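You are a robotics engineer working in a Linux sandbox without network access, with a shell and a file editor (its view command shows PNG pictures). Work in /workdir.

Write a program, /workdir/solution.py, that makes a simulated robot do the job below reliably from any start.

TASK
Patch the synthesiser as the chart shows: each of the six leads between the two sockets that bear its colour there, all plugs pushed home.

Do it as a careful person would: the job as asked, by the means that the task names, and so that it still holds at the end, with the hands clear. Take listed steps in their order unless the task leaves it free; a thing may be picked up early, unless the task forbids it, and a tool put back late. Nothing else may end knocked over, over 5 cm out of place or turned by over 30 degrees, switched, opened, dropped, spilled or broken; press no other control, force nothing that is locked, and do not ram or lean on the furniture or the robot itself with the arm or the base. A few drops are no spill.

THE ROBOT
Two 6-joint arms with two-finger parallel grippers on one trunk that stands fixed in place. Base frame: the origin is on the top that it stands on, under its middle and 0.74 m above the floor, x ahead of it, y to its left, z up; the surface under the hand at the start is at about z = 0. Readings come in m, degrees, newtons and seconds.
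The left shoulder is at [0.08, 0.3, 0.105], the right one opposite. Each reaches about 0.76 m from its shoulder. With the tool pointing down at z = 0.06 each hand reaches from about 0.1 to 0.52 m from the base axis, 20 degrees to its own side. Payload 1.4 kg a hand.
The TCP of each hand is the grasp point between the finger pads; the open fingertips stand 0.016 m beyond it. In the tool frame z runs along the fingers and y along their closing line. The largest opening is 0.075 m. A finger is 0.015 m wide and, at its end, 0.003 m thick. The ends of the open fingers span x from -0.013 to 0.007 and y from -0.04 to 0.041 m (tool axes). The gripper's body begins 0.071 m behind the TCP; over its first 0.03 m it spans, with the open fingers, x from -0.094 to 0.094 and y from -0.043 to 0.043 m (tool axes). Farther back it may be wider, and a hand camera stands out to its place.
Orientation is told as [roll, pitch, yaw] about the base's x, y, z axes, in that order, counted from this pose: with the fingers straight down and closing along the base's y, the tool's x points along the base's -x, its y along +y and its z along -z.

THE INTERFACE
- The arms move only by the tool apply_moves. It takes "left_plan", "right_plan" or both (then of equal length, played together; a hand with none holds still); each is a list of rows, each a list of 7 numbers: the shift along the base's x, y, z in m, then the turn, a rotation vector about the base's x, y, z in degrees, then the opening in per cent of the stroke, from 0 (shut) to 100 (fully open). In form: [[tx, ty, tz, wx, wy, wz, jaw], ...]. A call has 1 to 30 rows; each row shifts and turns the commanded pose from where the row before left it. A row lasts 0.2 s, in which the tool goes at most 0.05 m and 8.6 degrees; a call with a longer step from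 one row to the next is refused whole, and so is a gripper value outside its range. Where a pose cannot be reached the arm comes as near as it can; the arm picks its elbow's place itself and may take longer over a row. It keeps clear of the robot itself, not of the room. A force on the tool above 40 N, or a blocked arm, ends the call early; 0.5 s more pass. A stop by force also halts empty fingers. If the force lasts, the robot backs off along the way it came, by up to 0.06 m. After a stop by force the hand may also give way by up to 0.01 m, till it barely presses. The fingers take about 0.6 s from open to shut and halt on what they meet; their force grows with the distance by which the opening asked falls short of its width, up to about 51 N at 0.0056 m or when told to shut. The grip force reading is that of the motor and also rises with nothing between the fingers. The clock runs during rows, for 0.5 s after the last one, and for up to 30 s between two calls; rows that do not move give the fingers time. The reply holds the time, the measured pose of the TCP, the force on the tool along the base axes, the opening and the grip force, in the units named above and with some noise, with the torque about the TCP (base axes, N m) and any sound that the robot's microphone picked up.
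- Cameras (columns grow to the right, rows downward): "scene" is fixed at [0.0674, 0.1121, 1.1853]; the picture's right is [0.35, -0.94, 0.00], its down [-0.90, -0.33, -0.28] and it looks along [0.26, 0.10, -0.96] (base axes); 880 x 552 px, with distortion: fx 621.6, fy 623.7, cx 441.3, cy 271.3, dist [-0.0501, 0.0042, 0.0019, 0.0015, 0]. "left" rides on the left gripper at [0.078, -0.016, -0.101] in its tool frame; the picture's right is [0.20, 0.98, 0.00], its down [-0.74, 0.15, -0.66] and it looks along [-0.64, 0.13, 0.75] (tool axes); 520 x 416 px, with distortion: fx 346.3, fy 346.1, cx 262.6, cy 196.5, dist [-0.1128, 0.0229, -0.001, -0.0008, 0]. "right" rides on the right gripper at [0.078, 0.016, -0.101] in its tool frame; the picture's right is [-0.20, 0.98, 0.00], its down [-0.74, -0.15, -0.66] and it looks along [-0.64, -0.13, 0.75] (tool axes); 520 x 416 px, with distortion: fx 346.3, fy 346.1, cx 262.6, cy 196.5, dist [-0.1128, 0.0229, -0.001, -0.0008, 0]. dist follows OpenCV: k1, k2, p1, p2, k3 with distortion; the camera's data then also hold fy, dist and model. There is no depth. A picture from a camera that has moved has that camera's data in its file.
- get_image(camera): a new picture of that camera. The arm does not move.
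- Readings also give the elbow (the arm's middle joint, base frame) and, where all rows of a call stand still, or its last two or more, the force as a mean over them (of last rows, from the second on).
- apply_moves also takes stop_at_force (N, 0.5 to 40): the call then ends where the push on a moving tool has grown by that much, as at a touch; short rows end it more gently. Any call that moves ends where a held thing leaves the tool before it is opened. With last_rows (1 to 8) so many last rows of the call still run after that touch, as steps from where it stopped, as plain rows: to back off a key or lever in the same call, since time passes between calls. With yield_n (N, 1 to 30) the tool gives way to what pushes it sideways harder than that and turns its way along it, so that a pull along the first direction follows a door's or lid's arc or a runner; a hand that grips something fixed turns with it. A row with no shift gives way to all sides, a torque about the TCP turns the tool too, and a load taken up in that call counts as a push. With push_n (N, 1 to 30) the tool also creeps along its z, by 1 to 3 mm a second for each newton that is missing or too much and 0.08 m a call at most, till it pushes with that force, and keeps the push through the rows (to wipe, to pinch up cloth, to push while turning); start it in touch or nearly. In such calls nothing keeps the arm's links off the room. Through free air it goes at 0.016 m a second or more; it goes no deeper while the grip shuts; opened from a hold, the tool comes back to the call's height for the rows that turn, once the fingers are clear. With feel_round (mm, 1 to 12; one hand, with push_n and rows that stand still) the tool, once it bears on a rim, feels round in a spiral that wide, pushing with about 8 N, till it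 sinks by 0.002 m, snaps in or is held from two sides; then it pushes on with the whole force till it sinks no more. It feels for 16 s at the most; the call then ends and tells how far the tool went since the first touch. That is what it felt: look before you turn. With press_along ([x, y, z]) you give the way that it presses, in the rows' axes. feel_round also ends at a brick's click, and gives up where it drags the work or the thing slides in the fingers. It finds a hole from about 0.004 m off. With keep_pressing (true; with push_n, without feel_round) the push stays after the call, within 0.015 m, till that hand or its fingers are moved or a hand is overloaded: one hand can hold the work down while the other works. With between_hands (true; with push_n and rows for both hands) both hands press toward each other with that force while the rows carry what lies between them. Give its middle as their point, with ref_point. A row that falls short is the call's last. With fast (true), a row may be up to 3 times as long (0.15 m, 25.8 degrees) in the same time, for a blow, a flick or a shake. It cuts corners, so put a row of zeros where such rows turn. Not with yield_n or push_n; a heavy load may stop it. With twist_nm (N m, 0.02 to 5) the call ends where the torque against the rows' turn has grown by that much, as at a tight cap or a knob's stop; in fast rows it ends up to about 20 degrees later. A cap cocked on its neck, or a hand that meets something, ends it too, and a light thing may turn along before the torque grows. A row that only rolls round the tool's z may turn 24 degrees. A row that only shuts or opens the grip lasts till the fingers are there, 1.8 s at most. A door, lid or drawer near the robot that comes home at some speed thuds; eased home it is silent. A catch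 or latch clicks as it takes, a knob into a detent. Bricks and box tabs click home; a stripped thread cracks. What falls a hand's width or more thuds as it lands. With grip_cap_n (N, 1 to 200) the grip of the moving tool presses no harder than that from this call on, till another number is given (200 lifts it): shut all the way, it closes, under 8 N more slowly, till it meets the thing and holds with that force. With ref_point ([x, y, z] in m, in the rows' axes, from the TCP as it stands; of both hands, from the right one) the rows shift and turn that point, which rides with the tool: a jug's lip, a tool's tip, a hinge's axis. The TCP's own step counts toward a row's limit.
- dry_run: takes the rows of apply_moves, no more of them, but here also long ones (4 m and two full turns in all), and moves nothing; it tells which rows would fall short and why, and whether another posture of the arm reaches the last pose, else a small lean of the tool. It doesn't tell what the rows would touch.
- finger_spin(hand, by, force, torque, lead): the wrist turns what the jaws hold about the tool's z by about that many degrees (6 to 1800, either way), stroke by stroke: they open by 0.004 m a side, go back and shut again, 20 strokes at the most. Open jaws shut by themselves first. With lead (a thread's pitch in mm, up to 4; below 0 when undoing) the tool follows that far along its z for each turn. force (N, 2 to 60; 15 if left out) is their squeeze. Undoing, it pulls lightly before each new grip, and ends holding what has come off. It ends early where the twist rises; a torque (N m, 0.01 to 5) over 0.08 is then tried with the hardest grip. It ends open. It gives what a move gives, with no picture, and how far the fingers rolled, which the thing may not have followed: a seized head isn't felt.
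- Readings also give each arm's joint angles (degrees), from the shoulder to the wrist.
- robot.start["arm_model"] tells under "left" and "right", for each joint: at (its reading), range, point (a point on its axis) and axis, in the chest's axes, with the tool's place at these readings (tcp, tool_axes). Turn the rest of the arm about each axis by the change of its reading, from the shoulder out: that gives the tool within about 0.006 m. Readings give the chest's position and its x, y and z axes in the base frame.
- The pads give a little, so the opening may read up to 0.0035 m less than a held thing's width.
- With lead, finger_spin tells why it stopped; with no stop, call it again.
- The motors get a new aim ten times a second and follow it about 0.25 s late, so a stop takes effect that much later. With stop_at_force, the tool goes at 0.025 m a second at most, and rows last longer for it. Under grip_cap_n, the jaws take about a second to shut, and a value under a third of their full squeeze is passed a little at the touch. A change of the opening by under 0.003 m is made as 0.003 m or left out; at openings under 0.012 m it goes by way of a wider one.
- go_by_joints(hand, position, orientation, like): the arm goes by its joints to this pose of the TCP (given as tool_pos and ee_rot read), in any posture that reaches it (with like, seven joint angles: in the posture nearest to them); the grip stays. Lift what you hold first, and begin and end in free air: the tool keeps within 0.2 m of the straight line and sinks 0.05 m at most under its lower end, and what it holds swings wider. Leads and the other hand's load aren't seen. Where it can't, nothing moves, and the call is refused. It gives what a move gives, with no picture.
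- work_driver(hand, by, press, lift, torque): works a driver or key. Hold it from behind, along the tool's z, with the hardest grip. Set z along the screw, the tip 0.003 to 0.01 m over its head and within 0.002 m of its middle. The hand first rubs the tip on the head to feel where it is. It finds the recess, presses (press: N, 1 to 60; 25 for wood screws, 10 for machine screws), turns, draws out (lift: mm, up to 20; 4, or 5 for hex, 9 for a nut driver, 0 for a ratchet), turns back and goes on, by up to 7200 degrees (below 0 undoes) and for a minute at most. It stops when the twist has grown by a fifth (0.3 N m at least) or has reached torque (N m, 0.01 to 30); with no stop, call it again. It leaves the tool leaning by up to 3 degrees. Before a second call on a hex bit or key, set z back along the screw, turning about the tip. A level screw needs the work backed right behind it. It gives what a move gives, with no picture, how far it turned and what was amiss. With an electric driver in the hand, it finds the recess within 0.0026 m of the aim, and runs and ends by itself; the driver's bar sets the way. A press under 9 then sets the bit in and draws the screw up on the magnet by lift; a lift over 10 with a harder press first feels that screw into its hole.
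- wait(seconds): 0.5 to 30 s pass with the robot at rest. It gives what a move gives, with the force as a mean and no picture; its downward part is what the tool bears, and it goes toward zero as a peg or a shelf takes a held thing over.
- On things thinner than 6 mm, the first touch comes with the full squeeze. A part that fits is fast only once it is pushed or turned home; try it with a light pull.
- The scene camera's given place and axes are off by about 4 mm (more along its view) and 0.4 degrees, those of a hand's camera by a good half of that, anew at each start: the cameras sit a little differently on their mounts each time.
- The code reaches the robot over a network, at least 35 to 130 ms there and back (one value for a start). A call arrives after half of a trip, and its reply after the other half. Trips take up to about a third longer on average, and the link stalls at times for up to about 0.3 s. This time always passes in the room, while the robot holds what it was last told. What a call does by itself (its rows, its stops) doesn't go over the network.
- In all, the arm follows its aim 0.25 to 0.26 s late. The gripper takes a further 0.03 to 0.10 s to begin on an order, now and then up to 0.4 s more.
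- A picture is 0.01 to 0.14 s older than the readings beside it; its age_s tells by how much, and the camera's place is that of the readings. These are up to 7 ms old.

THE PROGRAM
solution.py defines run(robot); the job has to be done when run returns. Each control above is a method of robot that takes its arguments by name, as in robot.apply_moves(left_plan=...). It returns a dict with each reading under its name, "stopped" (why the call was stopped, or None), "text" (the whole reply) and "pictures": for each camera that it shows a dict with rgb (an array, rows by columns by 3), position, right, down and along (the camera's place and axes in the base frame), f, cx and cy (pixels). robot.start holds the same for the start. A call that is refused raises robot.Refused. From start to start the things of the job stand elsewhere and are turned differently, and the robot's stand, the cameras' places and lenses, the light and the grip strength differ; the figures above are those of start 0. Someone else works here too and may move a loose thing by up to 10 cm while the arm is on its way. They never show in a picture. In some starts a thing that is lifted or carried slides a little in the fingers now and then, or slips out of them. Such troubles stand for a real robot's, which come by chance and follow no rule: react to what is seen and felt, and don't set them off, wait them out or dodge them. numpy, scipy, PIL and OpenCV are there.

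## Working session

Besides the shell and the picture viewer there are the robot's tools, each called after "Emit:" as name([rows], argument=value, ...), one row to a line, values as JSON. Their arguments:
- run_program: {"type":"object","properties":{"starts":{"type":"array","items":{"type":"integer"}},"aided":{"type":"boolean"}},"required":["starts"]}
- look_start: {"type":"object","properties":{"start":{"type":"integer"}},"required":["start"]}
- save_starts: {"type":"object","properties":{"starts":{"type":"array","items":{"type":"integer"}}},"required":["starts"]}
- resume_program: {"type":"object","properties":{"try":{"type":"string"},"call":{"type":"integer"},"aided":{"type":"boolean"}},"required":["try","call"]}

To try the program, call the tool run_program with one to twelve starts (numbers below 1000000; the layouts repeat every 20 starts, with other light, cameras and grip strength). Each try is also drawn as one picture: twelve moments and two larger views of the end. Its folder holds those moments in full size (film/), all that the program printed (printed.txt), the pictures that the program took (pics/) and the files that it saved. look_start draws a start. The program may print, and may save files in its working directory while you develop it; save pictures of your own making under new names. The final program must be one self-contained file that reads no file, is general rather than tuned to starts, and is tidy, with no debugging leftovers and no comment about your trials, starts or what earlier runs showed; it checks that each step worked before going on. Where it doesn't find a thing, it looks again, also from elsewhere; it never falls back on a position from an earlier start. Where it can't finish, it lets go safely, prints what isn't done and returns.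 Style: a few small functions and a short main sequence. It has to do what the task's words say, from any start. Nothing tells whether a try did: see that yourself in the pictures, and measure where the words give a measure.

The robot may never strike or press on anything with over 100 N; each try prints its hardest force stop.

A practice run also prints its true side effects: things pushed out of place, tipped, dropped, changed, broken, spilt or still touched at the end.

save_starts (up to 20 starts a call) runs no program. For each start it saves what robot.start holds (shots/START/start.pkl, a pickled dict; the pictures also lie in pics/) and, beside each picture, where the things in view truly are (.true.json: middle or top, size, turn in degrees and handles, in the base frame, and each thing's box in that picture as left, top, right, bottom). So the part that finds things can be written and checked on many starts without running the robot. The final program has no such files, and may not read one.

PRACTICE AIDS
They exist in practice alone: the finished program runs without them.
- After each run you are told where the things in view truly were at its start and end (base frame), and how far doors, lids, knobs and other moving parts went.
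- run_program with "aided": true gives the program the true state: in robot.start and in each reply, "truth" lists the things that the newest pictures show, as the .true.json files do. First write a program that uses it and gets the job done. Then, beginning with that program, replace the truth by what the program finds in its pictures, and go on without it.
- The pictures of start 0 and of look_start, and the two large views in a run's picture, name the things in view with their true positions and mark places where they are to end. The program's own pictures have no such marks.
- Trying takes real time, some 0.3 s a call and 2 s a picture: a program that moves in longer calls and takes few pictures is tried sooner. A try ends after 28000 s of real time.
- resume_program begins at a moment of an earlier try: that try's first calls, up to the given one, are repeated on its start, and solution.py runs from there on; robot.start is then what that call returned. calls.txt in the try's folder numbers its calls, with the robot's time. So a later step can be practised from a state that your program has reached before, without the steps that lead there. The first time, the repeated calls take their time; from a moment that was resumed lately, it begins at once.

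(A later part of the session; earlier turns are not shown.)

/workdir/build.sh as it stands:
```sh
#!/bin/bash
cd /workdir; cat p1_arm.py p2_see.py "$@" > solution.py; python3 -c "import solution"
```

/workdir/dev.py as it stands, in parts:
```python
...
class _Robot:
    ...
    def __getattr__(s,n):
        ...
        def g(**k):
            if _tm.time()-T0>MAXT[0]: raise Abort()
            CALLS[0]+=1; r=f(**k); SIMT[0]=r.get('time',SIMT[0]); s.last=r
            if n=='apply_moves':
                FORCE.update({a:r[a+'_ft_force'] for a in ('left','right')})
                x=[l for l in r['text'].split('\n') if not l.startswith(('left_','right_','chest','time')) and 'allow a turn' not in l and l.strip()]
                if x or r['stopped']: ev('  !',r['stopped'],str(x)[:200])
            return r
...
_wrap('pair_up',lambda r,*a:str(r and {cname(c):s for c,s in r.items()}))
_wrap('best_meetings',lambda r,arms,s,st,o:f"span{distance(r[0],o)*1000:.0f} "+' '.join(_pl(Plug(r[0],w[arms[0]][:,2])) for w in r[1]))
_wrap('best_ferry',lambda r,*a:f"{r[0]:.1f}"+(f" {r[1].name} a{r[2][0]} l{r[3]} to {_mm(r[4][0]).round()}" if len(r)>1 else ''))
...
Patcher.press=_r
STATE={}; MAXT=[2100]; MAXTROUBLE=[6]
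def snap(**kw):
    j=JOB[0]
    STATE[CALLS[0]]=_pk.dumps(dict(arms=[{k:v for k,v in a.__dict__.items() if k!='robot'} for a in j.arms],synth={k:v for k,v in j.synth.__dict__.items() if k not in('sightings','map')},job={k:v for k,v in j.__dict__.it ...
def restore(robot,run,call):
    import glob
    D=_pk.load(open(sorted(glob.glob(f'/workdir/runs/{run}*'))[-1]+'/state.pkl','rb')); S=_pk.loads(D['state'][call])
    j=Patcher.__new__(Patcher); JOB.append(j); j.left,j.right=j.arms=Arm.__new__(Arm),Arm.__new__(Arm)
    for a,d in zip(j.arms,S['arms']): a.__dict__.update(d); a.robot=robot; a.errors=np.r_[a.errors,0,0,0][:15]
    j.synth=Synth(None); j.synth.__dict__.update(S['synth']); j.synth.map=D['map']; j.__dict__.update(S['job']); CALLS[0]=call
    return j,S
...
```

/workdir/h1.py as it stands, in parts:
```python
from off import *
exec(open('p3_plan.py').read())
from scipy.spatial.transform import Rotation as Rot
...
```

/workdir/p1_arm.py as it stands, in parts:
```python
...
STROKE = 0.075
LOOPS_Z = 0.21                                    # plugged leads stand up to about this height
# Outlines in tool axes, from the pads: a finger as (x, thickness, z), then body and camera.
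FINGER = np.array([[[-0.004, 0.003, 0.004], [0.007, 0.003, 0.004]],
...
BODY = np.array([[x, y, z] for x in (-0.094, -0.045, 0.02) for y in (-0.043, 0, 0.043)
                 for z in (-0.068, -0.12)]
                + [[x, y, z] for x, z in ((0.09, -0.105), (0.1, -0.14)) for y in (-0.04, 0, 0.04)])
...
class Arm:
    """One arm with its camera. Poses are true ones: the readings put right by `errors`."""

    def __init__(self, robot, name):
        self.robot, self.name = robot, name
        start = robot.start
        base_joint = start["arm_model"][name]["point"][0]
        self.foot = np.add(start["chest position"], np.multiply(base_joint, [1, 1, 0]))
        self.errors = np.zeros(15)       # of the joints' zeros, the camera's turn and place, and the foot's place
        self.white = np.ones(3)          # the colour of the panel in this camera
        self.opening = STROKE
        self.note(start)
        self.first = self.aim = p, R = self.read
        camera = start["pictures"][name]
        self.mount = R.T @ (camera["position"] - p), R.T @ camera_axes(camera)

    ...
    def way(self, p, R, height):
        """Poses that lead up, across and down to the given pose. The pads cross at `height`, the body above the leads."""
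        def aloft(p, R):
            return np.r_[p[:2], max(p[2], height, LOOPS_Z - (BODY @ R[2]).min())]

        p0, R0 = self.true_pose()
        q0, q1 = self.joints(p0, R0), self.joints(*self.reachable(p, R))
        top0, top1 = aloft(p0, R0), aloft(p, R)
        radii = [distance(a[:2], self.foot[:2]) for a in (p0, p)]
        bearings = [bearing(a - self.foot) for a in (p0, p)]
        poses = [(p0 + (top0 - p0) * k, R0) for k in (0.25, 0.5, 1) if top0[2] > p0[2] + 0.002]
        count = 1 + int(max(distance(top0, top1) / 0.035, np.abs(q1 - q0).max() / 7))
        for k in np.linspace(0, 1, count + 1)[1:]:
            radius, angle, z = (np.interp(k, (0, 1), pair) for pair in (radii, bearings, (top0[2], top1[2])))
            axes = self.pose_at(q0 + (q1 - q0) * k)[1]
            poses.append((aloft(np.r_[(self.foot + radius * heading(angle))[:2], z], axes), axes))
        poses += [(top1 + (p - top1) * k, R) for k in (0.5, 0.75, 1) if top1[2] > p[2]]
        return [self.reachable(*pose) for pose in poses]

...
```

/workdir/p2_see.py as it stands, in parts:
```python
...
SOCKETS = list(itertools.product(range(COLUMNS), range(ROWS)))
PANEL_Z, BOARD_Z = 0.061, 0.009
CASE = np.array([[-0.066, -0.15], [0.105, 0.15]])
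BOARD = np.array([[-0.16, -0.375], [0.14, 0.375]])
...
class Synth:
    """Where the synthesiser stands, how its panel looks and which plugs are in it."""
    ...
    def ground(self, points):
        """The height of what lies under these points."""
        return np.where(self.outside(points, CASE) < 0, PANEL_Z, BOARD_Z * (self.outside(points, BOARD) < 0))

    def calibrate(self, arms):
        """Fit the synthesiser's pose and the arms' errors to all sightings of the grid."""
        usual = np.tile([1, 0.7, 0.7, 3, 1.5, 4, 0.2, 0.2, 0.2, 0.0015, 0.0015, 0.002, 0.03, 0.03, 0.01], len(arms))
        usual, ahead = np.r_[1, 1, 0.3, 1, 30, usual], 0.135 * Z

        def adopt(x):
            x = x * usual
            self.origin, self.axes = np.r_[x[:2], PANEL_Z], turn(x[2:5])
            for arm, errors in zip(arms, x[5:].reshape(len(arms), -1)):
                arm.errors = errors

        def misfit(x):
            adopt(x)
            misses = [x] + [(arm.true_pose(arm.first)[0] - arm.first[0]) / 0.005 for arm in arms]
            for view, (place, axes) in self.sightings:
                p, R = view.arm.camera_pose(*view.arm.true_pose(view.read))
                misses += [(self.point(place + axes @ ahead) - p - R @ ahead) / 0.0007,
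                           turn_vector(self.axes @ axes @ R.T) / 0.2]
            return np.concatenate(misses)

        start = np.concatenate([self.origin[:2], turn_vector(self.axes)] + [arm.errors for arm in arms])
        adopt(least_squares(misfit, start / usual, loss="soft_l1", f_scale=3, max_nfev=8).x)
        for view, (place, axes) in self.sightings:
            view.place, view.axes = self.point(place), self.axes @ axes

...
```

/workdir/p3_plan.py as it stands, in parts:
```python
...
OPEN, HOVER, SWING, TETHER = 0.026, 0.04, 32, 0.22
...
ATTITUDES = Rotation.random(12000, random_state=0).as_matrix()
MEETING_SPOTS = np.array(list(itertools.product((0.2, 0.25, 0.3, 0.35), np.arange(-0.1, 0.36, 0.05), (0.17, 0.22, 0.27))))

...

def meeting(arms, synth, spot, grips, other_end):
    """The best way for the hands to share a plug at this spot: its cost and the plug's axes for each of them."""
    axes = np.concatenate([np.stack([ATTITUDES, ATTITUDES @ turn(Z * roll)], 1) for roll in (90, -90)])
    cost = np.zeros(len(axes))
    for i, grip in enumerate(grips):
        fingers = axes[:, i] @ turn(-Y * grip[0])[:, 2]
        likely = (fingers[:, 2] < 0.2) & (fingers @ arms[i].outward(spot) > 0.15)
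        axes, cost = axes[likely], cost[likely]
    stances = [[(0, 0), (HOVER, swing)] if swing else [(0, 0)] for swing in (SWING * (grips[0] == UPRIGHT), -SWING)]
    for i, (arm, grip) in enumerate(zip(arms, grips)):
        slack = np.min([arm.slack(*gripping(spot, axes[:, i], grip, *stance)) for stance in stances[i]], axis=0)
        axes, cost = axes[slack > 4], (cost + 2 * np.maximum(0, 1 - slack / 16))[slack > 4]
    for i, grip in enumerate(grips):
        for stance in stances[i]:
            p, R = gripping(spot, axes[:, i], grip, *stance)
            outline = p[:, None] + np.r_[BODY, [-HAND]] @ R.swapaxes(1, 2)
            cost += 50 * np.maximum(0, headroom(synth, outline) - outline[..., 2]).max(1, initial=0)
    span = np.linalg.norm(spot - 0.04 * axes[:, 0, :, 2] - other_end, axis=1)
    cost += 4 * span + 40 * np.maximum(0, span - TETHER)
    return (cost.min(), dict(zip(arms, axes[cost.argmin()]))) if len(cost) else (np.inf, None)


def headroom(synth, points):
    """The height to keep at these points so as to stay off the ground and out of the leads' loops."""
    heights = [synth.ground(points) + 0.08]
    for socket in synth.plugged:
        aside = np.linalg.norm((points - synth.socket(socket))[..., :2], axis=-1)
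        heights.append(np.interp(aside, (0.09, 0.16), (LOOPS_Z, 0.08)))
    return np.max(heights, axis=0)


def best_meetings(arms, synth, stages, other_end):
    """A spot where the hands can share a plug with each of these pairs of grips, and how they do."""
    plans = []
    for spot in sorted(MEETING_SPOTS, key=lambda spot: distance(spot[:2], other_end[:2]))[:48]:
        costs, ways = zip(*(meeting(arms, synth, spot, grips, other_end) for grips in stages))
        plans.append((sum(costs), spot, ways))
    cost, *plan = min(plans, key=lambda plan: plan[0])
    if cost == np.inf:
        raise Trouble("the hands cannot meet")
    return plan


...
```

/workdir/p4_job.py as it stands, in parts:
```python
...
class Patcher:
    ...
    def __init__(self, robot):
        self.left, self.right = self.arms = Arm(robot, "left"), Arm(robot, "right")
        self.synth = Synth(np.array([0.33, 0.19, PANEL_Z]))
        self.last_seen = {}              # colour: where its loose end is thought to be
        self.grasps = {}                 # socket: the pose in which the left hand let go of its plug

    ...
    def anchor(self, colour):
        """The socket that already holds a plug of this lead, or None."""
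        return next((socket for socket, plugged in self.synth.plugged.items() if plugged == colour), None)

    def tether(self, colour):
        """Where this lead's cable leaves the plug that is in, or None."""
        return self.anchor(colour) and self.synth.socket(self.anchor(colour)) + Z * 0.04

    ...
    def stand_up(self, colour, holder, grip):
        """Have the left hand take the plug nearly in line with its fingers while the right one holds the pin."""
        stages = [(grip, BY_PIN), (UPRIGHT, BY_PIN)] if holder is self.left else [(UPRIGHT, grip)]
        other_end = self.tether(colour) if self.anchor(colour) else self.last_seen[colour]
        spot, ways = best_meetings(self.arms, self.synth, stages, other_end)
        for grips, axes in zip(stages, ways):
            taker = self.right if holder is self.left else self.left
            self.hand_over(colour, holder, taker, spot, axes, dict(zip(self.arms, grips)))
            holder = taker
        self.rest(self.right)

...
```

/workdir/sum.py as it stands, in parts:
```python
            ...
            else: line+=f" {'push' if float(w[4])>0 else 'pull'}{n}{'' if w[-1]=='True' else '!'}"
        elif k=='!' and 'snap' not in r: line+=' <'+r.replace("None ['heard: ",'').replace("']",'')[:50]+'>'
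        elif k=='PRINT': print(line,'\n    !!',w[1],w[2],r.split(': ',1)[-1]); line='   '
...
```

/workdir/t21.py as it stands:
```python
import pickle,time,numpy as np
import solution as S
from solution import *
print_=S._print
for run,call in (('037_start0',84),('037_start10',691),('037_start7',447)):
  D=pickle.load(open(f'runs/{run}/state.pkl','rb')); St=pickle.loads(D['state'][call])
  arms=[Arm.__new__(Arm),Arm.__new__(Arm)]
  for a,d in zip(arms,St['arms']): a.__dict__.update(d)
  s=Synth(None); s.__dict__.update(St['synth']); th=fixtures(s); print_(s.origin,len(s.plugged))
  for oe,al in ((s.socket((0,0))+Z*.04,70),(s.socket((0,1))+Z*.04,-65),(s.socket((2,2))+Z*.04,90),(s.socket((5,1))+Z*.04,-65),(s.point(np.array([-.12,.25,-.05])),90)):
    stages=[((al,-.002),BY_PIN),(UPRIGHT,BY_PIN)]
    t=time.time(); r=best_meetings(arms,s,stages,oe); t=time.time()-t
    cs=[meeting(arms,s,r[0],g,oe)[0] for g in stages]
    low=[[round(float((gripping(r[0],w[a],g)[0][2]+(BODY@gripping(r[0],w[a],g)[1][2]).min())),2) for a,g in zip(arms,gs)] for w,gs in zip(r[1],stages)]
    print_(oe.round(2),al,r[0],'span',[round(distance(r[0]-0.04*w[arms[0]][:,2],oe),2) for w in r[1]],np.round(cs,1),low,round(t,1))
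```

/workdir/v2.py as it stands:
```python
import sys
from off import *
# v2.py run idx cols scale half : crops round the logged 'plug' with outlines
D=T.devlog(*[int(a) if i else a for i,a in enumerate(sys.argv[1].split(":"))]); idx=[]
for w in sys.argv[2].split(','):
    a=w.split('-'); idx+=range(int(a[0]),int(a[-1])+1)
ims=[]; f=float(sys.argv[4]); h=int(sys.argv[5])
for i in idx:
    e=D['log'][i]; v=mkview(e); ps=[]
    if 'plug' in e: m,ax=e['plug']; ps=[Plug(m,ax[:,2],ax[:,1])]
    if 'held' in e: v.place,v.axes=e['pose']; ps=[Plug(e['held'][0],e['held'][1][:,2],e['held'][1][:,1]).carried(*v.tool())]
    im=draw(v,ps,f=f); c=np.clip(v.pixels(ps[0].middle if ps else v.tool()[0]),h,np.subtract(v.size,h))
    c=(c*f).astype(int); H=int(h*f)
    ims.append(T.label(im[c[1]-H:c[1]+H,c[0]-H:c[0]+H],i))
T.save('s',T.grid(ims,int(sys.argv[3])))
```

```bash
cd /workdir; python3 - <<'E'
s=open('p1_arm.py').read()
s=s.replace("LOOPS_Z = 0.21                                    # plugged leads stand up to about this height\n","")
s=s.replace('''The pads cross at `height`, the body above the leads."""
        def aloft(p, R):
            return np.r_[p[:2], max(p[2], height, LOOPS_Z - (BODY @ R[2]).min())]
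''','''The pads cross at `height` or more."""
        def aloft(p, R):
            return p + Z * max(0, height - p[2], self.room.intrusion(p + BODY @ R.T).max())
''')
s=s.replace('''    def __init__(self, robot, name):
        self.robot, self.name = robot, name
''','''    def __init__(self, robot, name, room):
        self.robot, self.name, self.room = robot, name, room
''')
open('p1_arm.py','w').write(s)
s=open('p2_see.py').read()
s=s.replace("PANEL_Z, BOARD_Z = 0.061, 0.009\n","PANEL_Z, BOARD_Z, LOOPS_Z = 0.061, 0.009, 0.21           # plugged leads stand in loops up to that height\n")
s=s.replace('''    def calibrate(self, arms):''','''    def intrusion(self, points):
        """How far these points of a moving hand would have to rise to be well off the ground and the loops."""
        heights = [self.ground(points) + 0.08]
        for socket in self.plugged:
            aside = np.linalg.norm((points - self.socket(socket))[..., :2], axis=-1)
            heights.append(np.interp(aside, (0.1, 0.17), (LOOPS_Z, 0.08)))
        return np.maximum(0, np.max(heights, axis=0) - points[..., 2])

    def calibrate(self, arms):''')
open('p2_see.py','w').write(s)
s=open('p3_plan.py').read()
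a=s.index('def headroom'); b=s.index('def best_meetings'); s=s[:a]+s[b:]
s=s.replace("cost += 50 * np.maximum(0, headroom(synth, outline) - outline[..., 2]).max(1, initial=0)","cost += 50 * synth.intrusion(outline).max(1)")
s=s.replace("def meeting(arms, synth, spot, grips, other_end):","def meeting(arms, synth, spot, grips, other_end, tied):")
s=s.replace("40 * np.maximum(0, span - TETHER)","60 * tied * np.maximum(0, span - TETHER)")
s=s.replace("def best_meetings(arms, synth, stages, other_end):","def best_meetings(arms, synth, stages, other_end, tied):")
s=s.replace("meeting(arms, synth, spot, grips, other_end) for","meeting(arms, synth, spot, grips, other_end, tied) for")
s=s.replace("(0.17, 0.22, 0.27))))","(0.17, 0.22, 0.26, 0.3))))").replace("other_end[:2]))[:48]","other_end[:2]))[:72]")
open('p3_plan.py','w').write(s)
s=open('p4_job.py').read()
s=s.replace('''        self.left, self.right = self.arms = Arm(robot, "left"), Arm(robot, "right")
        self.synth = Synth(np.array([0.33, 0.19, PANEL_Z]))
''','''        self.synth = Synth(np.array([0.33, 0.19, PANEL_Z]))
        self.left, self.right = self.arms = Arm(robot, "left", self.synth), Arm(robot, "right", self.synth)
''')
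s=s.replace('''        other_end = self.tether(colour) if self.anchor(colour) else self.last_seen[colour]
        spot, ways = best_meetings(self.arms, self.synth, stages, other_end)
''','''        tied = self.anchor(colour) is not None
        spot, ways = best_meetings(self.arms, self.synth, stages, self.tether(colour) if tied else self.last_seen[colour], tied)
''')
open('p4_job.py','w').write(s)
d=open('dev.py').read()
d=d.replace("if k!='robot'}","if k not in('robot','room')}").replace("j.__dict__.update(S['job']);","j.__dict__.update(S['job']); j.left.room=j.right.room=j.synth;").replace("lambda r,arms,s,st,o:","lambda r,arms,s,st,o,t:")
open('dev.py','w').write(d)
t=open('t21.py').read().replace("stages,oe)","stages,oe,oe[2]>.05)").replace("g,oe)","g,oe,oe[2]>.05)")
open('t21.py','w').write(t)
E
./build.sh p3_plan.py p4_job.py dev.py; python3 t21.py
```

```text
[0.3471 0.2867 0.061 ] 1
[0.38 0.4  0.1 ] 70 [0.3  0.25 0.22] span [0.2, 0.22] [0.8 1.3] [[0.26, 0.11], [0.22, 0.09]] 2.2
[0.35 0.4  0.1 ] -65 [0.3  0.25 0.22] span [0.19, 0.21] [0.8 1.2] [[0.25, 0.18], [0.22, 0.09]] 2.2
[0.31 0.31 0.1 ] 90 [0.3  0.2  0.22] span [0.16, 0.18] [0.6 0.7] [[0.25, 0.18], [0.25, 0.09]] 2.3
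[0.35 0.17 0.1 ] -65 [0.35 0.05 0.17] span [0.1, 0.13] [0.4 0.5] [[0.14, 0.17], [0.15, 0.12]] 2.4
[0.23 0.54 0.01] 90 [0.3  0.2  0.22] span [0.4, 0.41] [1.6 1.7] [[0.26, 0.16], [0.25, 0.09]] 2.3
[0.3422 0.2414 0.061 ] 10
[0.37 0.36 0.1 ] 70 [0.25 0.2  0.22] span [0.22, 0.23] [1.5 3.2] [[0.22, 0.15], [0.2, 0.15]] 2.6
[0.34 0.36 0.1 ] -65 [0.25 0.2  0.22] span [0.21, 0.21] [1.1 2.7] [[0.23, 0.2], [0.2, 0.15]] 2.6
[0.31 0.26 0.1 ] 90 [0.35 0.15 0.26] span [0.22, 0.21] [0.9 1.5] [[0.29, 0.18], [0.25, 0.18]] 2.6
[0.35 0.13 0.1 ] -65 [0.35 0.05 0.22] span [0.12, 0.16] [0.5 0.6] [[0.22, 0.23], [0.24, 0.12]] 2.9
[0.21 0.49 0.01] 90 [0.25 0.15 0.3 ] span [0.45, 0.45] [1.8 2.4] [[0.29, 0.2], [0.28, 0.19]] 2.7
[0.3503 0.0937 0.061 ] 7
[0.38 0.21 0.1 ] 70 [0.25 0.1  0.22] span [0.18, 0.2] [0.7 1.6] [[0.24, 0.19], [0.23, 0.15]] 2.7
[0.35 0.21 0.1 ] -65 [0.25 0.1  0.26] span [0.19, 0.22] [0.8 1.3] [[0.19, 0.25], [0.26, 0.2]] 2.5
[0.31 0.12 0.1 ] 90 [0.35 0.   0.22] span [0.18, 0.17] [0.7 0.7] [[0.22, 0.18], [0.22, 0.16]] 3.1
[ 0.35 -0.02  0.1 ] -65 [0.35 0.   0.22] span [0.13, 0.15] [0.5 0.6] [[0.22, 0.23], [0.22, 0.16]] 3.0
[0.22 0.34 0.01] 90 [0.25 0.15 0.22] span [0.28, 0.29] [1.1 2.2] [[0.25, 0.19], [0.21, 0.13]] 2.4
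```

```bash
cd /workdir; sed -i 's/60 \* tied \* np.maximum/(60 if tied else 10) * np.maximum/' p3_plan.py; sed -i 's/MAXT=\[2100\]; MAXTROUBLE=\[6\]/MAXT=[2400]; MAXTROUBLE=[5]/' dev.py; ./build.sh p3_plan.py p4_job.py dev.py
```

```text
(no output)
```

Emit:
run_program(starts=[0,3,7,14], aided=true)

```text
start 0: the program ran to its end; ended at 701 s after 394 calls; force stops 0; side effects: patch lead red b is still touched; patch lead red is still touched; picture: runs/038_start0/film.png
truly, at the start (base frame, m): red lead middle [0.528, -0.11, 0.003]; red plug middle [0.421, -0.092, 0.006], turned 90.0 degrees; red plug middle [0.421, -0.128, 0.006], turned 90.0 degrees; yellow lead middle [0.336, 0.595, 0.012]; yellow plug middle [0.229, 0.611, 0.015], turned 91.0 degrees; yellow plug middle [0.229, 0.576, 0.015], turned 91.0 degrees; blue lead middle [0.601, -0.23, 0.004]; blue plug middle [0.509, -0.174, 0.006], turned 70.0 degrees; blue plug middle [0.494, -0.208, 0.006], turned 68.0 degrees; green lead middle [0.337, 0.525, 0.012]; green plug middle [0.23, 0.541, 0.015], turned 91.0 degrees; green plug middle [0.23, 0.506, 0.015], turned 91.0 degrees; purple lead middle [0.631, -0.237, 0.005]; purple plug middle [0.525, -0.266, 0.007], turned 118.0 degrees; purple plug middle [0.545, -0.306, 0.006], turned 121.0 degrees; orange lead middle [0.343, 0.065, 0.012]
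truly, at the end (base frame, m): red lead middle [0.44, 0.377, 0.145]; red plug middle [0.382, 0.4, 0.072], turned -163.0 degrees; red plug middle [0.399, 0.357, 0.104], turned -77.0 degrees; yellow lead middle [0.336, 0.595, 0.012]; yellow plug middle [0.229, 0.611, 0.015], turned 91.0 degrees; yellow plug middle [0.229, 0.576, 0.015], turned 91.0 degrees; blue lead middle [0.601, -0.23, 0.004]; blue plug middle [0.509, -0.174, 0.006], turned 70.0 degrees; blue plug middle [0.494, -0.208, 0.006], turned 68.0 degrees; green lead middle [0.338, 0.523, 0.012]; green plug middle [0.231, 0.54, 0.015], turned 90.0 degrees; green plug middle [0.231, 0.504, 0.015], turned 87.0 degrees; purple lead middle [0.631, -0.237, 0.005]; purple plug middle [0.525, -0.266, 0.007], turned 118.0 degrees; purple plug middle [0.545, -0.306, 0.006], turned 121.0 degrees; orange lead middle [0.343, 0.065, 0.012]
[156s v25] Lead between sockets (0, 0) and (1, 0): the left arm stopped short: None.
[433s v82] Lead between sockets (0, 0) and (1, 0): the pin did not go into the socket.
[519s v91] Lead between sockets (0, 0) and (1, 0): the plug is not in the fingers.
[600s v101] Lead between sockets (0, 0) and (1, 0): the right hand did not get hold of the plug.
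[701s v110] Lead between sockets (0, 0) and (1, 0): the plug is not in the fingers.
ABORT
plugged 1 views 111 calls 394 real 1089

start 3: the program ran to its end; ended at 1015 s after 539 calls; force stops 0; side effects: patch lead purple a is still touched; patch lead purple is still touched; picture: runs/038_start3/film.png
truly, at the start (base frame, m): red lead middle [0.469, -0.249, 0.003]; red plug middle [0.36, -0.244, 0.006], turned 97.0 degrees; red plug middle [0.364, -0.279, 0.006], turned 97.0 degrees; yellow lead middle [0.31, 0.45, 0.012]; yellow plug middle [0.203, 0.467, 0.015], turned 90.0 degrees; yellow plug middle [0.203, 0.433, 0.015], turned 90.0 degrees; blue lead middle [0.499, -0.32, 0.003]; blue plug middle [0.391, -0.316, 0.006], turned 97.0 degrees; blue plug middle [0.395, -0.351, 0.006], turned 97.0 degrees; green lead middle [0.31, 0.38, 0.012]; green plug middle [0.203, 0.397, 0.015], turned 90.0 degrees; purple lead middle [0.511, -0.45, 0.003]; purple plug middle [0.419, -0.392, 0.006], turned 67.0 degrees; purple plug middle [0.406, -0.425, 0.006], turned 67.0 degrees; orange lead middle [0.31, -0.08, 0.012]; orange plug middle [0.203, -0.063, 0.015], turned 90.0 degrees
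truly, at the end (base frame, m): red lead middle [0.413, 0.238, 0.079]; red plug middle [0.353, 0.255, 0.072], turned -101.0 degrees; red plug middle [0.353, 0.209, 0.072], turned 163.0 degrees; yellow lead middle [0.39, 0.188, 0.107]; yellow plug middle [0.317, 0.255, 0.072], turned 78.0 degrees; blue lead middle [0.379, 0.138, 0.099]; blue plug middle [0.317, 0.209, 0.072], turned -110.0 degrees; green lead middle [0.31, 0.38, 0.012]; green plug middle [0.203, 0.397, 0.015], turned 89.0 degrees; purple lead middle [0.277, -0.226, 0.204]; purple plug middle [0.259, -0.209, 0.3], turned -160.0 degrees; purple plug middle [0.252, -0.217, 0.026], turned 160.0 degrees; orange lead middle [0.311, -0.078, 0.012]; orange plug middle [0.202, -0.06, 0.015], turned 92.0 degrees; orange plug middle [0.205, -0.098, 0.015], turned 87.0 degrees; patch volume knob middle [0.399, 0.025, 0.068], turned to 215.0 degrees (shut 0.0, open 270.0)
truly, parts that move: patch volume knob turns from 0 (shut) to 270 (open) degrees: 215 at the start, 215 to 215 on the way, 215 at the end
[155s v24] Lead between sockets (0, 0) and (1, 0): the right hand cannot reach [ 0.358 -0.19   0.18 ].
[620s v81] Lead between sockets (4, 0) and (1, 1): the right hand cannot reach [ 0.358 -0.192  0.18 ].
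[913s v126] Lead between sockets (5, 1) and (3, 1): the right hand cannot reach [ 0.36  -0.19   0.177].
[1015s v134] Lead between sockets (5, 1) and (3, 1): the left arm stopped short: None.
~~~~~~~^^^^^^^^
  File "solution.py", line 1248, in set_down
    arm.lift(0.02)
    ~~~~~~~~^^^^^^
  File "solution.py", line 190, in lift
    self.follow([(self.true_pose()[0] + Z * by, self.true_pose(self.aim)[1])], 0.02)
    ~~~~~~~~~~~^^^^^^^^^^^^^^^^^^^^^^^^^^^^^^^^^^^^^^^^^^^^^^^^^^^^^^^^^^^^^^^^^^^^^
  File "solution.py", line 161, in follow
    raise Trouble(f"the {self.name} hand cannot reach {np.round(pose[0], 3)}")
<run_path>.Trouble: the left hand cannot reach [ 0.262 -0.206  0.323]

plugged 6 views 135 calls 539 real 1699

start 7: the program ran to its end; ended at 1017 s after 517 calls; force stops 1, the hardest at 40 N; side effects: patch lead purple b is still touched; picture: runs/038_start7/film.png
truly, at the start (base frame, m): red lead middle [0.498, -0.306, 0.003]; red plug middle [0.391, -0.286, 0.006], turned 89.0 degrees; red plug middle [0.39, -0.321, 0.006], turned 89.0 degrees; yellow lead middle [0.337, 0.403, 0.012]; yellow plug middle [0.229, 0.418, 0.015], turned 91.0 degrees; yellow plug middle [0.23, 0.383, 0.015], turned 91.0 degrees; blue lead middle [0.629, -0.351, 0.003]; blue plug middle [0.521, -0.363, 0.006], turned 106.0 degrees; blue plug middle [0.531, -0.397, 0.006], turned 106.0 degrees; green lead middle [0.338, 0.333, 0.012]; green plug middle [0.23, 0.348, 0.015], turned 91.0 degrees; green plug middle [0.231, 0.313, 0.015], turned 91.0 degrees; purple lead middle [0.549, -0.429, 0.003]; purple plug middle [0.447, -0.465, 0.006], turned 119.0 degrees; purple plug middle [0.463, -0.495, 0.006], turned 118.0 degrees; orange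 lead middle [0.346, -0.127, 0.012]
truly, at the end (base frame, m): red lead middle [0.449, 0.184, 0.098]; red plug middle [0.384, 0.162, 0.072], turned 73.0 degrees; red plug middle [0.383, 0.208, 0.072], turned 159.0 degrees; yellow lead middle [0.336, 0.129, 0.088]; yellow plug middle [0.347, 0.207, 0.072], turned 71.0 degrees; yellow plug middle [0.385, 0.07, 0.072], turned 11.0 degrees; blue lead middle [0.419, 0.105, 0.116]; blue plug middle [0.386, 0.024, 0.072], turned 125.0 degrees; blue plug middle [0.348, 0.161, 0.072], turned 154.0 degrees; green lead middle [0.337, 0.314, 0.012]; green plug middle [0.238, 0.279, 0.015], turned 119.0 degrees; green plug middle [0.24, 0.265, 0.015], turned 114.0 degrees; purple lead middle [0.366, -0.118, 0.044]; purple plug middle [0.351, -0.022, 0.072], turned 132.0 degrees; purple plug middle [0.313, -0.277, 0.009], turned -153.0 degrees; orange lead middle [0.346, -0.127, 0.012]
[330s v44] Lead between sockets (0, 1) and (3, 0): the left hand cannot reach [0.249 0.214 0.183].
[408s v52] Lead between sockets (0, 1) and (3, 0): the right hand cannot reach [ 0.313 -0.185  0.179].
[753s v92] Lead between sockets (4, 0) and (1, 1): the left arm stopped short: stopped in row 2 (left hand): the force on the tool passed its limit at 40 N (the readings are from after the stop); the commanded pose is now the measured one.
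[973s v117] Lead between sockets (5, 1) and (3, 1): the left hand cannot reach [ 0.31  -0.274  0.038].
[1016s v121] Lead between sockets (5, 1) and (3, 1): the left hand cannot reach [ 0.316 -0.274  0.038].
ABORT
plugged 7 views 122 calls 517 real 1570

start 14: the program ran to its end; ended at 75 s after 30 calls; force stops 0; side effects: none; picture: runs/038_start14/film.png
truly, at the start (base frame, m): red lead middle [0.489, -0.21, 0.003]; red plug middle [0.382, -0.192, 0.006], turned 90.0 degrees; red plug middle [0.382, -0.227, 0.006], turned 90.0 degrees; yellow lead middle [0.323, 0.496, 0.012]; yellow plug middle [0.215, 0.513, 0.015], turned 91.0 degrees; yellow plug middle [0.216, 0.478, 0.015], turned 91.0 degrees; blue lead middle [0.514, -0.277, 0.003]; blue plug middle [0.407, -0.259, 0.006], turned 89.0 degrees; blue plug middle [0.407, -0.294, 0.006], turned 89.0 degrees; green lead middle [0.324, 0.426, 0.012]; green plug middle [0.216, 0.443, 0.015], turned 91.0 degrees; green plug middle [0.217, 0.408, 0.015], turned 91.0 degrees; purple lead middle [0.526, -0.358, 0.003]; purple plug middle [0.418, -0.351, 0.006], turned 96.0 degrees; purple plug middle [0.422, -0.386, 0.006], turned 96.0 degrees; orange plug middle [0.222, -0.052, 0.015], turned 91.0 degrees
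truly, at the end (base frame, m): red lead middle [0.489, -0.21, 0.003]; red plug middle [0.382, -0.192, 0.006], turned 90.0 degrees; red plug middle [0.382, -0.227, 0.006], turned 90.0 degrees; yellow lead middle [0.323, 0.496, 0.012]; yellow plug middle [0.215, 0.513, 0.015], turned 91.0 degrees; yellow plug middle [0.216, 0.478, 0.015], turned 91.0 degrees; blue lead middle [0.514, -0.277, 0.003]; blue plug middle [0.407, -0.259, 0.006], turned 89.0 degrees; blue plug middle [0.407, -0.294, 0.006], turned 89.0 degrees; green lead middle [0.324, 0.426, 0.012]; green plug middle [0.216, 0.443, 0.015], turned 91.0 degrees; green plug middle [0.217, 0.408, 0.015], turned 91.0 degrees; purple lead middle [0.526, -0.358, 0.003]; purple plug middle [0.418, -0.351, 0.006], turned 96.0 degrees; purple plug middle [0.422, -0.386, 0.006], turned 96.0 degrees; orange lead middle [0.329, -0.034, 0.012]
truly, parts that move: patch volume knob turns from 0 (shut) to 270 (open) degrees: 215 at the start, 215 to 215 on the way, 215 at the end; patch tone knob turns from 0 (shut) to 270 (open) degrees: 184 at the start, 184 to 184 on the way, 184 at the end; patch decay knob turns from 0 (shut) to 270 (open) degrees: 153 at the start, 153 to 153 on the way, 153 at the end
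0], **options) for i in range(0, len(rows), 30))
           ~~~~~~~^^^^^^^^^^^^^^^^^^^^^^^^^^^^^^^^^^^^^^^^^^^^^^^^^^^^^^^^^^^^^^^^^^^^^^^
  File "solution.py", line 168, in <genexpr>
    return "".join(self.send(rows[i:i + 30], **options) for i in range(0, len(rows), 30))
                   ~~~~~~~~~^^^^^^^^^^^^^^^^^^^^^^^^^^^
  File "solution.py", line 176, in send
    raise Trouble(f"the {self.name} arm stopped short: {reply['stopped']}")
<run_path>.Trouble: the right arm stopped short: None

plugged 0 views 13 calls 30 real 75
```

```bash
cd /workdir; python3 sum.py 038 | cut -c1-520; grep -h " ! None \['" runs/038*/ev.txt | grep -v heard | cut -c1-260
```

```text
## 038_start0
c49 red: v25[424 -95 5] h-180 d1 Ra114 M180 <None ['left hand out of reach, approached as far a> 
    !! c64 v25 the left arm stopped short: None.
   c66 red: v29[420 -101 8] h-178 d-2 Ra114 M180 v30l1H(-1,-2,-7)t1m.96...-0.9|(3.8,1.0)T1....-8.4 push1 => (00) 254/336
c119 red: v43[366 584 23] h114 d8 La80 M210 v46r1H(6,-4,-7)t11m.94 v47r2H(-1,6,1)t9m.95 rw126 v49r2H(0,2,1)t31m.92 rw042 v50l1H(5,-1,-1)t2m.91 v51l2H(4,20,-1)t4m.75....8.6|(16.1,5.4)T6...-0.9|(2.1,0.4)T3..-0.8|(2.5,0.2)T3..-1.0|(-0.5,-0.4)T3..-0.5|(1.8,1.5)T3..-1.1|(0.8,-1.8)T2....-0.7|(4.7,1.9)T3....-1.9|(-1.8,-0.6)T2 
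    !! c251 v82 the pin did not go into the socket.
   c255 red: v86[307 529 24] h-133 d-4 lw153 La90 M210 rw024 v90l2H(2,14,0)t2m.82 lw144. 
    !! c296 v91 the plug is not in the fingers.
   c300 red: v95[296 530 18] h-125 d2 La80 M210 v98r1H(7,-4,-7)t14m.85 v99r2H(-3,11,-6)t1m.88 rw129 v101r2H(-4,5,-7)t3m.93 rw12 
    !! c346 v101 the right hand did not get hold of the plug.
   c352 red: v105[271 513 24] h-139 d-18 La100 M210 v109l2H(4,14,1)t6m.73. 
    !! c394 v110 the plug is not in the fingers.
## 038_start14
 <None ['right hand out of reach, approached as far >
## 038_start3
c40 red: v22[362 -243 4] h-173 d-1 Ra114 M242 v23l1H(2,-2,-6)t2m.93 
    !! c65 v24 the right hand cannot reach [0.358 -0.19 0.18].
   c71 red: v28[166 19 19] h47 d0 La90 M210....0.2|(3.7,0.2)T0..-7.9 push1 => (00) 288/465
c134 red: v43[305 468 22] h106 d9 La90 M198 v44r1H(4,-0,-1)t17m.83...-6.0 push1 => (10) 376/617
c182 yellow: v54[203 436 19] h179 d5 La90 M317 v57l1H(5,-1,-2)t2m.90..-4.2 push2 => (01) 466/786
c231 yellow: v64[328 420 21] h124 d25 v64l2L(-2,-0,-0)t21m.84 La90 M193 v65r1H(0,0,0)t21m.84....2.2|(4.1,-2.8)T1..-5.3 push2 => (30) 569/994
c292 blue: v79[395 -351 4] h-174 d-5 Ra114 M274 v80l1H(3,-3,-10)t5m.97 
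    !! c316 v81 the right hand cannot reach [0.358 -0.192 0.18].
   c322 blue: v85[210 40 23] h-167 d9 La90 M204 v90l1H(7,-1,3)t1m.86 lw12....0.4|(-0.0,-2.7)T0....-0.7|(6.9,-3.2)T1....-4.7 push2 => (40) 767/1341
c411 blue: v109[329 -105 22] h-129 d10 La70 M122 rw025 v112l1H(6,-2,-3)t1m.95 v113l2H(0,5,-2)t1m.90...2.0|(4.3,-0.5)T2...-8.3 push1 => (11) 858/1486
c468 purple: v124[419 -392 4] h157 d-5 Ra114 M369 v125l1H(2,-2,-8)t3m.93 
    !! c494 v126 the right hand cannot reach [0.36 -0.19 0.177].
   c500 purple: v130[181 31 29] h80 d31 La60 M206 v133l1H(6,0,4)t1m.92 <None ["left hand out of reach, approached as far a> 
    !! c539 v134 the left arm stopped short: None.
## 038_start7
c37 red: v20[390 -322 6] h180 d1 Ra114 M253..-6.8 push1 => (00) 169/241
c74 red: v28[331 415 22] h132 d14 La90 M165 v29r1H(-2,-1,-2)t17m.89 v30r2H(0,6,-4)t1m.90 rw103...-9.5 push4 => (10) 273/437
c136 yellow: v41[229 383 20] h-179 d-3 La90 M269 
    !! c165 v44 the left hand cannot reach [0.249 0.214 0.183].
   c170 yellow: v48[216 -44 19] h-82 d42 v48l2L(1,-0,-5)t7m.65 La-45 M185 v49r1H(-6,2,3)t45m.87 rw032 v51l1H(0,-2,-5)t1m.94 
    !! c206 v52 the right hand cannot reach [0.313 -0.185 0.179].
   c211 yellow: v56[248 110 26] h116 d28 La70l-12 M213...0.7|(3.3,-0.8)T1..-6.4 push1 => (01) 525/836
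c269 yellow: v70[368 420 19] h47 d1 lw154 La-75 M161 v74l2H(1,9,-3)t3m.76 lw156..5.2|(6.9,-3.9)T2.-5.6 push2 => (30) 629/1047
c329 blue: v84[522 -364 4] h-164 d-4 Ra114 M385....-4.1 push6 => (40) 724/1214
c376 blue: <stopped in row 2 (left hand): the force on the too> 
    !! c384 v92 the left arm stopped short: stopped in row 2 (left hand): the force on the tool passed its limit at 40 N (the readings are from after the stop); the commanded pose is now the measured one.
   c384 blue: <None ['stops so far: 1, the hardest at 40 N> <None ['stops so far: 1, the hardest at 40 N> <None ['stops so far: 1, the hardest at 40 N> <None ['stops so far: 1, the hardest at 40 N> <None ['stops so far: 1, the hardest at 40 N> <None ['stops so far: 1, the hardest at 40 N> <None ['stops so far: 1, the hardest at 40 N> <None ['stops so far: 1, the hardest at 40 N> <None ['stops so far: 1, the hardest at 40 N> v96[318 -168 21] h-134 d31 v96l2L(-2,-0,1)t36m.94 <None ['stops so far: 1, the hardest at 40
c438 purple: <None ['stops so far: 1, the hardest at 40 N> <None ['stops so far: 1, the hardest at 40 N> <None ['stops so far: 1, the hardest at 40 N> <None ['stops so far: 1, the hardest at 40 N> <None ['stops so far: 1, the hardest at 40 N> <None ['stops so far: 1, the hardest at 40 N> v107[447 -465 6] h-152 d-7 <None ['stops so far: 1, the hardest at 40 N> <None ['stops so far: 1, the hardest at 40 N> <None ['stops so far: 1, the hardest at 40 N> <None ['stops so far: 1, the hardest at 40 N> Ra114 M464 <None ['s
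c484 purple: <None ['stops so far: 1, the hardest at 40 N> <None ['stops so far: 1, the hardest at 40 N> <None ['stops so far: 1, the hardest at 40 N> <None ['stops so far: 1, the hardest at 40 N> <None ['stops so far: 1, the hardest at 40 N> <None ['stops so far: 1, the hardest at 40 N> <None ['stops so far: 1, the hardest at 40 N> v116l1L(-2,7,-2)t4m.65 <None ['stops so far: 1, the hardest at 40 N> v117[310 -277 11] h-96 d19 <None ['stops so far: 1, the hardest at 40 N> <None ['stops so far: 1, the hardest at 40 
    !! c499 v117 the left hand cannot reach [0.31 -0.274 0.038].
    <None ['stops so far: 1, the hardest at 40 N> <None ['stops so far: 1, the hardest at 40 N>c501 purple: <None ['stops so far: 1, the hardest at 40 N> <None ['stops so far: 1, the hardest at 40 N> <None ['stops so far: 1, the hardest at 40 N> <None ['stops so far: 1, the hardest at 40 N> <None ['stops so far: 1, the hardest at 40 N> <None ['stops so far: 1, the hardest at 40 N> <None ['stops so far: 1, the hardest at 40 N> <None ['stops so far: 1, the hardest at 40 N> v120l1L(-2,9,-2)t3m.60 <None ['stops so far:
    !! c517 v121 the left hand cannot reach [0.316 -0.274 0.038].
156/148 c64 v25   ! None ['left hand out of reach, approached as far as the arm can: row 20 (row 20: the arm would meet the other arm; short by 0.014 m and 2.0 degrees)']
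75/75 c30 v12   ! None ['right hand out of reach, approached as far as the arm can: row 19 (row 19: joint 4 at its end (1 is at the shoulder); short by 0.004 m and 4.0 degrees)']
760/1238 c385 v92   ! None ['stops so far: 1, the hardest at 40 N']
761/1239 c386 v92   ! None ['stops so far: 1, the hardest at 40 N']
764/1241 c387 v92   ! None ['stops so far: 1, the hardest at 40 N']
771/1246 c389 v93   ! None ['stops so far: 1, the hardest at 40 N']
776/1252 c391 v94   ! None ['stops so far: 1, the hardest at 40 N']
783/1255 c392 v94   ! None ['stops so far: 1, the hardest at 40 N']
784/1256 c393 v94   ! None ['stops so far: 1, the hardest at 40 N']
786/1257 c394 v94   ! None ['stops so far: 1, the hardest at 40 N']
788/1260 c396 v95   ! None ['stops so far: 1, the hardest at 40 N']
790/1262 c398 v96   ! None ['stops so far: 1, the hardest at 40 N']
791/1263 c399 v96   ! None ['stops so far: 1, the hardest at 40 N']
792/1266 c400 v96   ! None ['stops so far: 1, the hardest at 40 N']
793/1268 c401 v96   ! None ['stops so far: 1, the hardest at 40 N']
800/1280 c402 v96   ! None ['stops so far: 1, the hardest at 40 N']
804/1283 c403 v96   ! None ['stops so far: 1, the hardest at 40 N']
805/1284 c404 v96   ! None ['stops so far: 1, the hardest at 40 N']
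807/1288 c406 v97   ! None ['stops so far: 1, the hardest at 40 N']
809/1290 c408 v98   ! None ['stops so far: 1, the hardest at 40 N']
810/1291 c409 v98   ! None ['stops so far: 1, the hardest at 40 N']
811/1292 c410 v98   ! None ['stops so far: 1, the hardest at 40 N']
812/1294 c411 v98   ! None ['stops so far: 1, the hardest at 40 N']
813/1295 c412 v98   ! None ['stops so far: 1, the hardest at 40 N']
816/1297 c413 v98   ! None ['stops so far: 1, the hardest at 40 N']
818/1303 c414 v98   ! None ['stops so far: 1, the hardest at 40 N']
820/1304 c415 v98   ! None ['stops so far: 1, the hardest at 40 N']
822/1309 c417 v99   ! None ['stops so far: 1, the hardest at 40 N']
824/1314 c419 v100   ! None ['stops so far: 1, the hardest at 40 N']
825/1316 c420 v100   ! None ['stops so far: 1, the hardest at 40 N']
826/1319 c421 v100   ! None ['stops so far: 1, the hardest at 40 N']
827/1321 c422 v100   ! None ['stops so far: 1, the hardest at 40 N']
829/1325 c423 v100   ! None ['stops so far: 1, the hardest at 40 N']
834/1335 c424 v100   ! None ['stops so far: 1, the hardest at 40 N']
837/1341 c425 v100   ! None ['stops so far: 1, the hardest at 40 N']
838/1344 c426 v100   ! None ['stops so far: 1, the hardest at 40 N']
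840/1349 c428 v101   ! None ['stops so far: 1, the hardest at 40 N']
842/1355 c430 v102   ! None ['stops so far: 1, the hardest at 40 N']
844/1362 c432 v103   ! None ['stops so far: 1, the hardest at 40 N']
846/1367 c433 v103   ! None ['stops so far: 1, the hardest at 40 N']
847/1371 c434 v103   ! None ['stops so far: 1, the hardest at 40 N']
849/1376 c436 v103   ! None ['stops so far: 1, the hardest at 40 N']
851/1381 c437 v103   ! None ['stops so far: 1, the hardest at 40 N']
852/1384 c438 v103   ! None ['stops so far: 1, the hardest at 40 N']
856/1386 c439 v103   ! None ['stops so far: 1, the hardest at 40 N']
860/1388 c440 v103   ! None ['stops so far: 1, the hardest at 40 N']
867/1395 c442 v104   ! None ['stops so far: 1, the hardest at 40 N']
873/1399 c444 v105   ! None ['stops so far: 1, the hardest at 40 N']
874/1400 c445 v105   ! None ['stops so far: 1, the hardest at 40 N']
876/1403 c447 v106   ! None ['stops so far: 1, the hardest at 40 N']
878/1404 c449 v107   ! None ['stops so far: 1, the hardest at 40 N']
879/1405 c450 v107   ! None ['stops so far: 1, the hardest at 40 N']
880/1406 c451 v107   ! None ['stops so far: 1, the hardest at 40 N']
881/1408 c452 v107   ! None ['stops so far: 1, the hardest at 40 N']
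887/1414 c453 v107   ! None ['stops so far: 1, the hardest at 40 N']
891/1419 c454 v107   ! None ['stops so far: 1, the hardest at 40 N']
892/1420 c455 v107   ! None ['stops so far: 1, the hardest at 40 N']
895/1424 c457 v108   ! None ['stops so far: 1, the hardest at 40 N']
896/1427 c459 v109   ! None ['stops so far: 1, the hardest at 40 N']
897/1429 c460 v109   ! None ['stops so far: 1, the hardest at 40 N']
898/1430 c461 v109   ! None ['stops so far: 1, the hardest at 40 N']
899/1432 c462 v109   ! None ['stops so far: 1, the hardest at 40 N']
901/1434 c463 v109   ! None ['stops so far: 1, the hardest at 40 N']
907/1444 c464 v109   ! None ['stops so far: 1, the hardest at 40 N']
913/1454 c465 v109   ! None ['stops so far: 1, the hardest at 40 N']
915/1459 c466 v109   ! None ['stops so far: 1, the hardest at 40 N']
916/1461 c467 v109   ! None ['stops so far: 1, the hardest at 40 N']
918/1466 c469 v110   ! None ['stops so far: 1, the hardest at 40 N']
920/1473 c471 v111   ! None ['stops so far: 1, the hardest at 40 N']
921/1478 c473 v112   ! None ['stops so far: 1, the hardest at 40 N']
924/1484 c475 v113   ! None ['stops so far: 1, the hardest at 40 N']
925/1489 c476 v113   ! None ['stops so far: 1, the hardest at 40 N']
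926/1491 c477 v113   ! None ['stops so far: 1, the hardest at 40 N']
927/1494 c478 v113   ! None ['stops so far: 1, the hardest at 40 N']
928/1496 c479 v113   ! None ['stops so far: 1, the hardest at 40 N']
929/1498 c480 v113   ! None ['stops so far: 1, the hardest at 40 N']
931/1503 c482 v113   ! None ['stops so far: 1, the hardest at 40 N']
933/1506 c483 v113   ! None ['stops so far: 1, the hardest at 40 N']
934/1508 c484 v113   ! None ['stops so far: 1, the hardest at 40 N']
940/1512 c485 v113   ! None ['stops so far: 1, the hardest at 40 N']
943/1514 c486 v113   ! None ['stops so far: 1, the hardest at 40 N']
950/1520 c488 v114   ! None ['stops so far: 1, the hardest at 40 N']
955/1525 c490 v115   ! None ['stops so far: 1, the hardest at 40 N']
962/1528 c491 v115   ! None ['stops so far: 1, the hardest at 40 N']
966/1530 c492 v115   ! None ['stops so far: 1, the hardest at 40 N']
967/1531 c493 v115   ! None ['stops so far: 1, the hardest at 40 N']
969/1533 c495 v116   ! None ['stops so far: 1, the hardest at 40 N']
971/1536 c497 v117   ! None ['stops so far: 1, the hardest at 40 N']
972/1537 c498 v117   ! None ['stops so far: 1, the hardest at 40 N']
973/1539 c499 v117   ! None ['stops so far: 1, the hardest at 40 N']
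974/1540 c500 v117   ! None ['stops so far: 1, the hardest at 40 N']
976/1542 c501 v117   ! None ['stops so far: 1, the hardest at 40 N']
982/1545 c502 v117   ! None ['stops so far: 1, the hardest at 40 N']
984/1546 c503 v117   ! None ['stops so far: 1, the hardest at 40 N']
988/1548 c504 v117   ! None ['stops so far: 1, the hardest at 40 N']
994/1553 c506 v118   ! None ['stops so far: 1, the hardest at 40 N']
999/1557 c508 v119   ! None ['stops so far: 1, the hardest at 40 N']
1005/1561 c509 v119   ! None ['stops so far: 1, the hardest at 40 N']
1009/1563 c510 v119   ! None ['stops so far: 1, the hardest at 40 N']
1010/1563 c511 v119   ! None ['stops so far: 1, the hardest at 40 N']
1013/1566 c513 v120   ! None ['stops so far: 1, the hardest at 40 N']
1014/1568 c515 v121   ! None ['stops so far: 1, the hardest at 40 N']
1015/1569 c516 v121   ! None ['stops so far: 1, the hardest at 40 N']
1016/1570 c517 v121   ! None ['stops so far: 1, the hardest at 40 N']
```

```bash
cd /workdir; sed -i "s/'chest','time'))/'chest','time','stops so far'))/" dev.py; sed -i "s/elif k=='!' and 'snap' not in r:/elif k=='!' and 'snap' not in r and 'stops so' not in r:/" sum.py; grep "refit [lr][12]H" runs/038_start0/ev.txt | cut -d' ' -f3,5- | sed 's/  */ /g;s/\[ /[/g;s/\. / /g' | head -14;  grep "c539.*!" runs/038_start3/ev.txt; python3 v2.py 038_start0 30,31,46,47,50,51,89,90,98,99,108,109 6 1.7 60
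```

```text
v30 l1H d[-0.9 -1.7 -7.1] t1 m0.96 [351 -93 178.] h-73 d41 err[1 -5 -5.] T48/-80
v31 l2H d[0.1 -0 -0.3] t0 m0.93 [351 -93 178.] h-73 d40 err[1 -5 -6.] T48/-81
v44 r1H d[0.3 1.6 2.3] t0 m0.85 [297 254 223.] h-141 d32 err[-1 2 -3.] T57/264
v45 r2H d[-0.5 2.5 -1.2] t1 m0.84 [297 256 222.] h-140 d33 err[-2 5 -4.] T57/264
v46 r1H d[6.1 -3.9 -7.3] t11 m0.94 [299 257 232.] h-133 d43 err[2 1 -12.] T57/265
v47 r2H d[-1.4 5.6 1.2] t9 m0.95 [297 262 228.] h-125 d50 err[-2 6 -10.] T57/265
v48 r1H d[0.7 -1.4 -2.3] t6 m0.90 [298 261 231.] h-131 d45 err[2 6 -12.] T55/267
v49 r2H d[0.2 1.7 1 ] t31 m0.92 [297 262 230.] h-88 d65 err[-4 7 -10.] T55/267
v50 l1H d[5.3 -1 -0.7] t2 m0.91 [302 251 226.] h-71 d51 err[-4 1 0.] T39/245
v51 l2H d[4 20.3 -0.9] t4 m0.75 [282 252 221.] h-75 d48 err[0 22 -0.] T39/245
v87 r1H d[-1.5 1.6 0.5] t2 m0.68 [301 252 220.] h-149 d17 err[1 2 -1.] T68/183
v88 r2H d[1.8 1.8 -1.5] t0 m0.83 [301 255 219.] h-149 d16 err[3 3 -3.] T68/183
v89 l1H d[3.6 0.2 2.2] t1 m0.91 [302 248 212.] h-72 d53 err[-4 2 -1.] T38/126
v90 l2H d[2.2 14 0.2] t2 m0.82 [288 249 208.] h-74 d52 err[-2 16 -1.] T38/126
1015/1698 c539 v134   ! None ["left hand out of reach, approached as far as the arm can: row 23 (row 23: the arm can't take that pose from this posture; short by 0.008 m and 2.0 degrees)"]
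```

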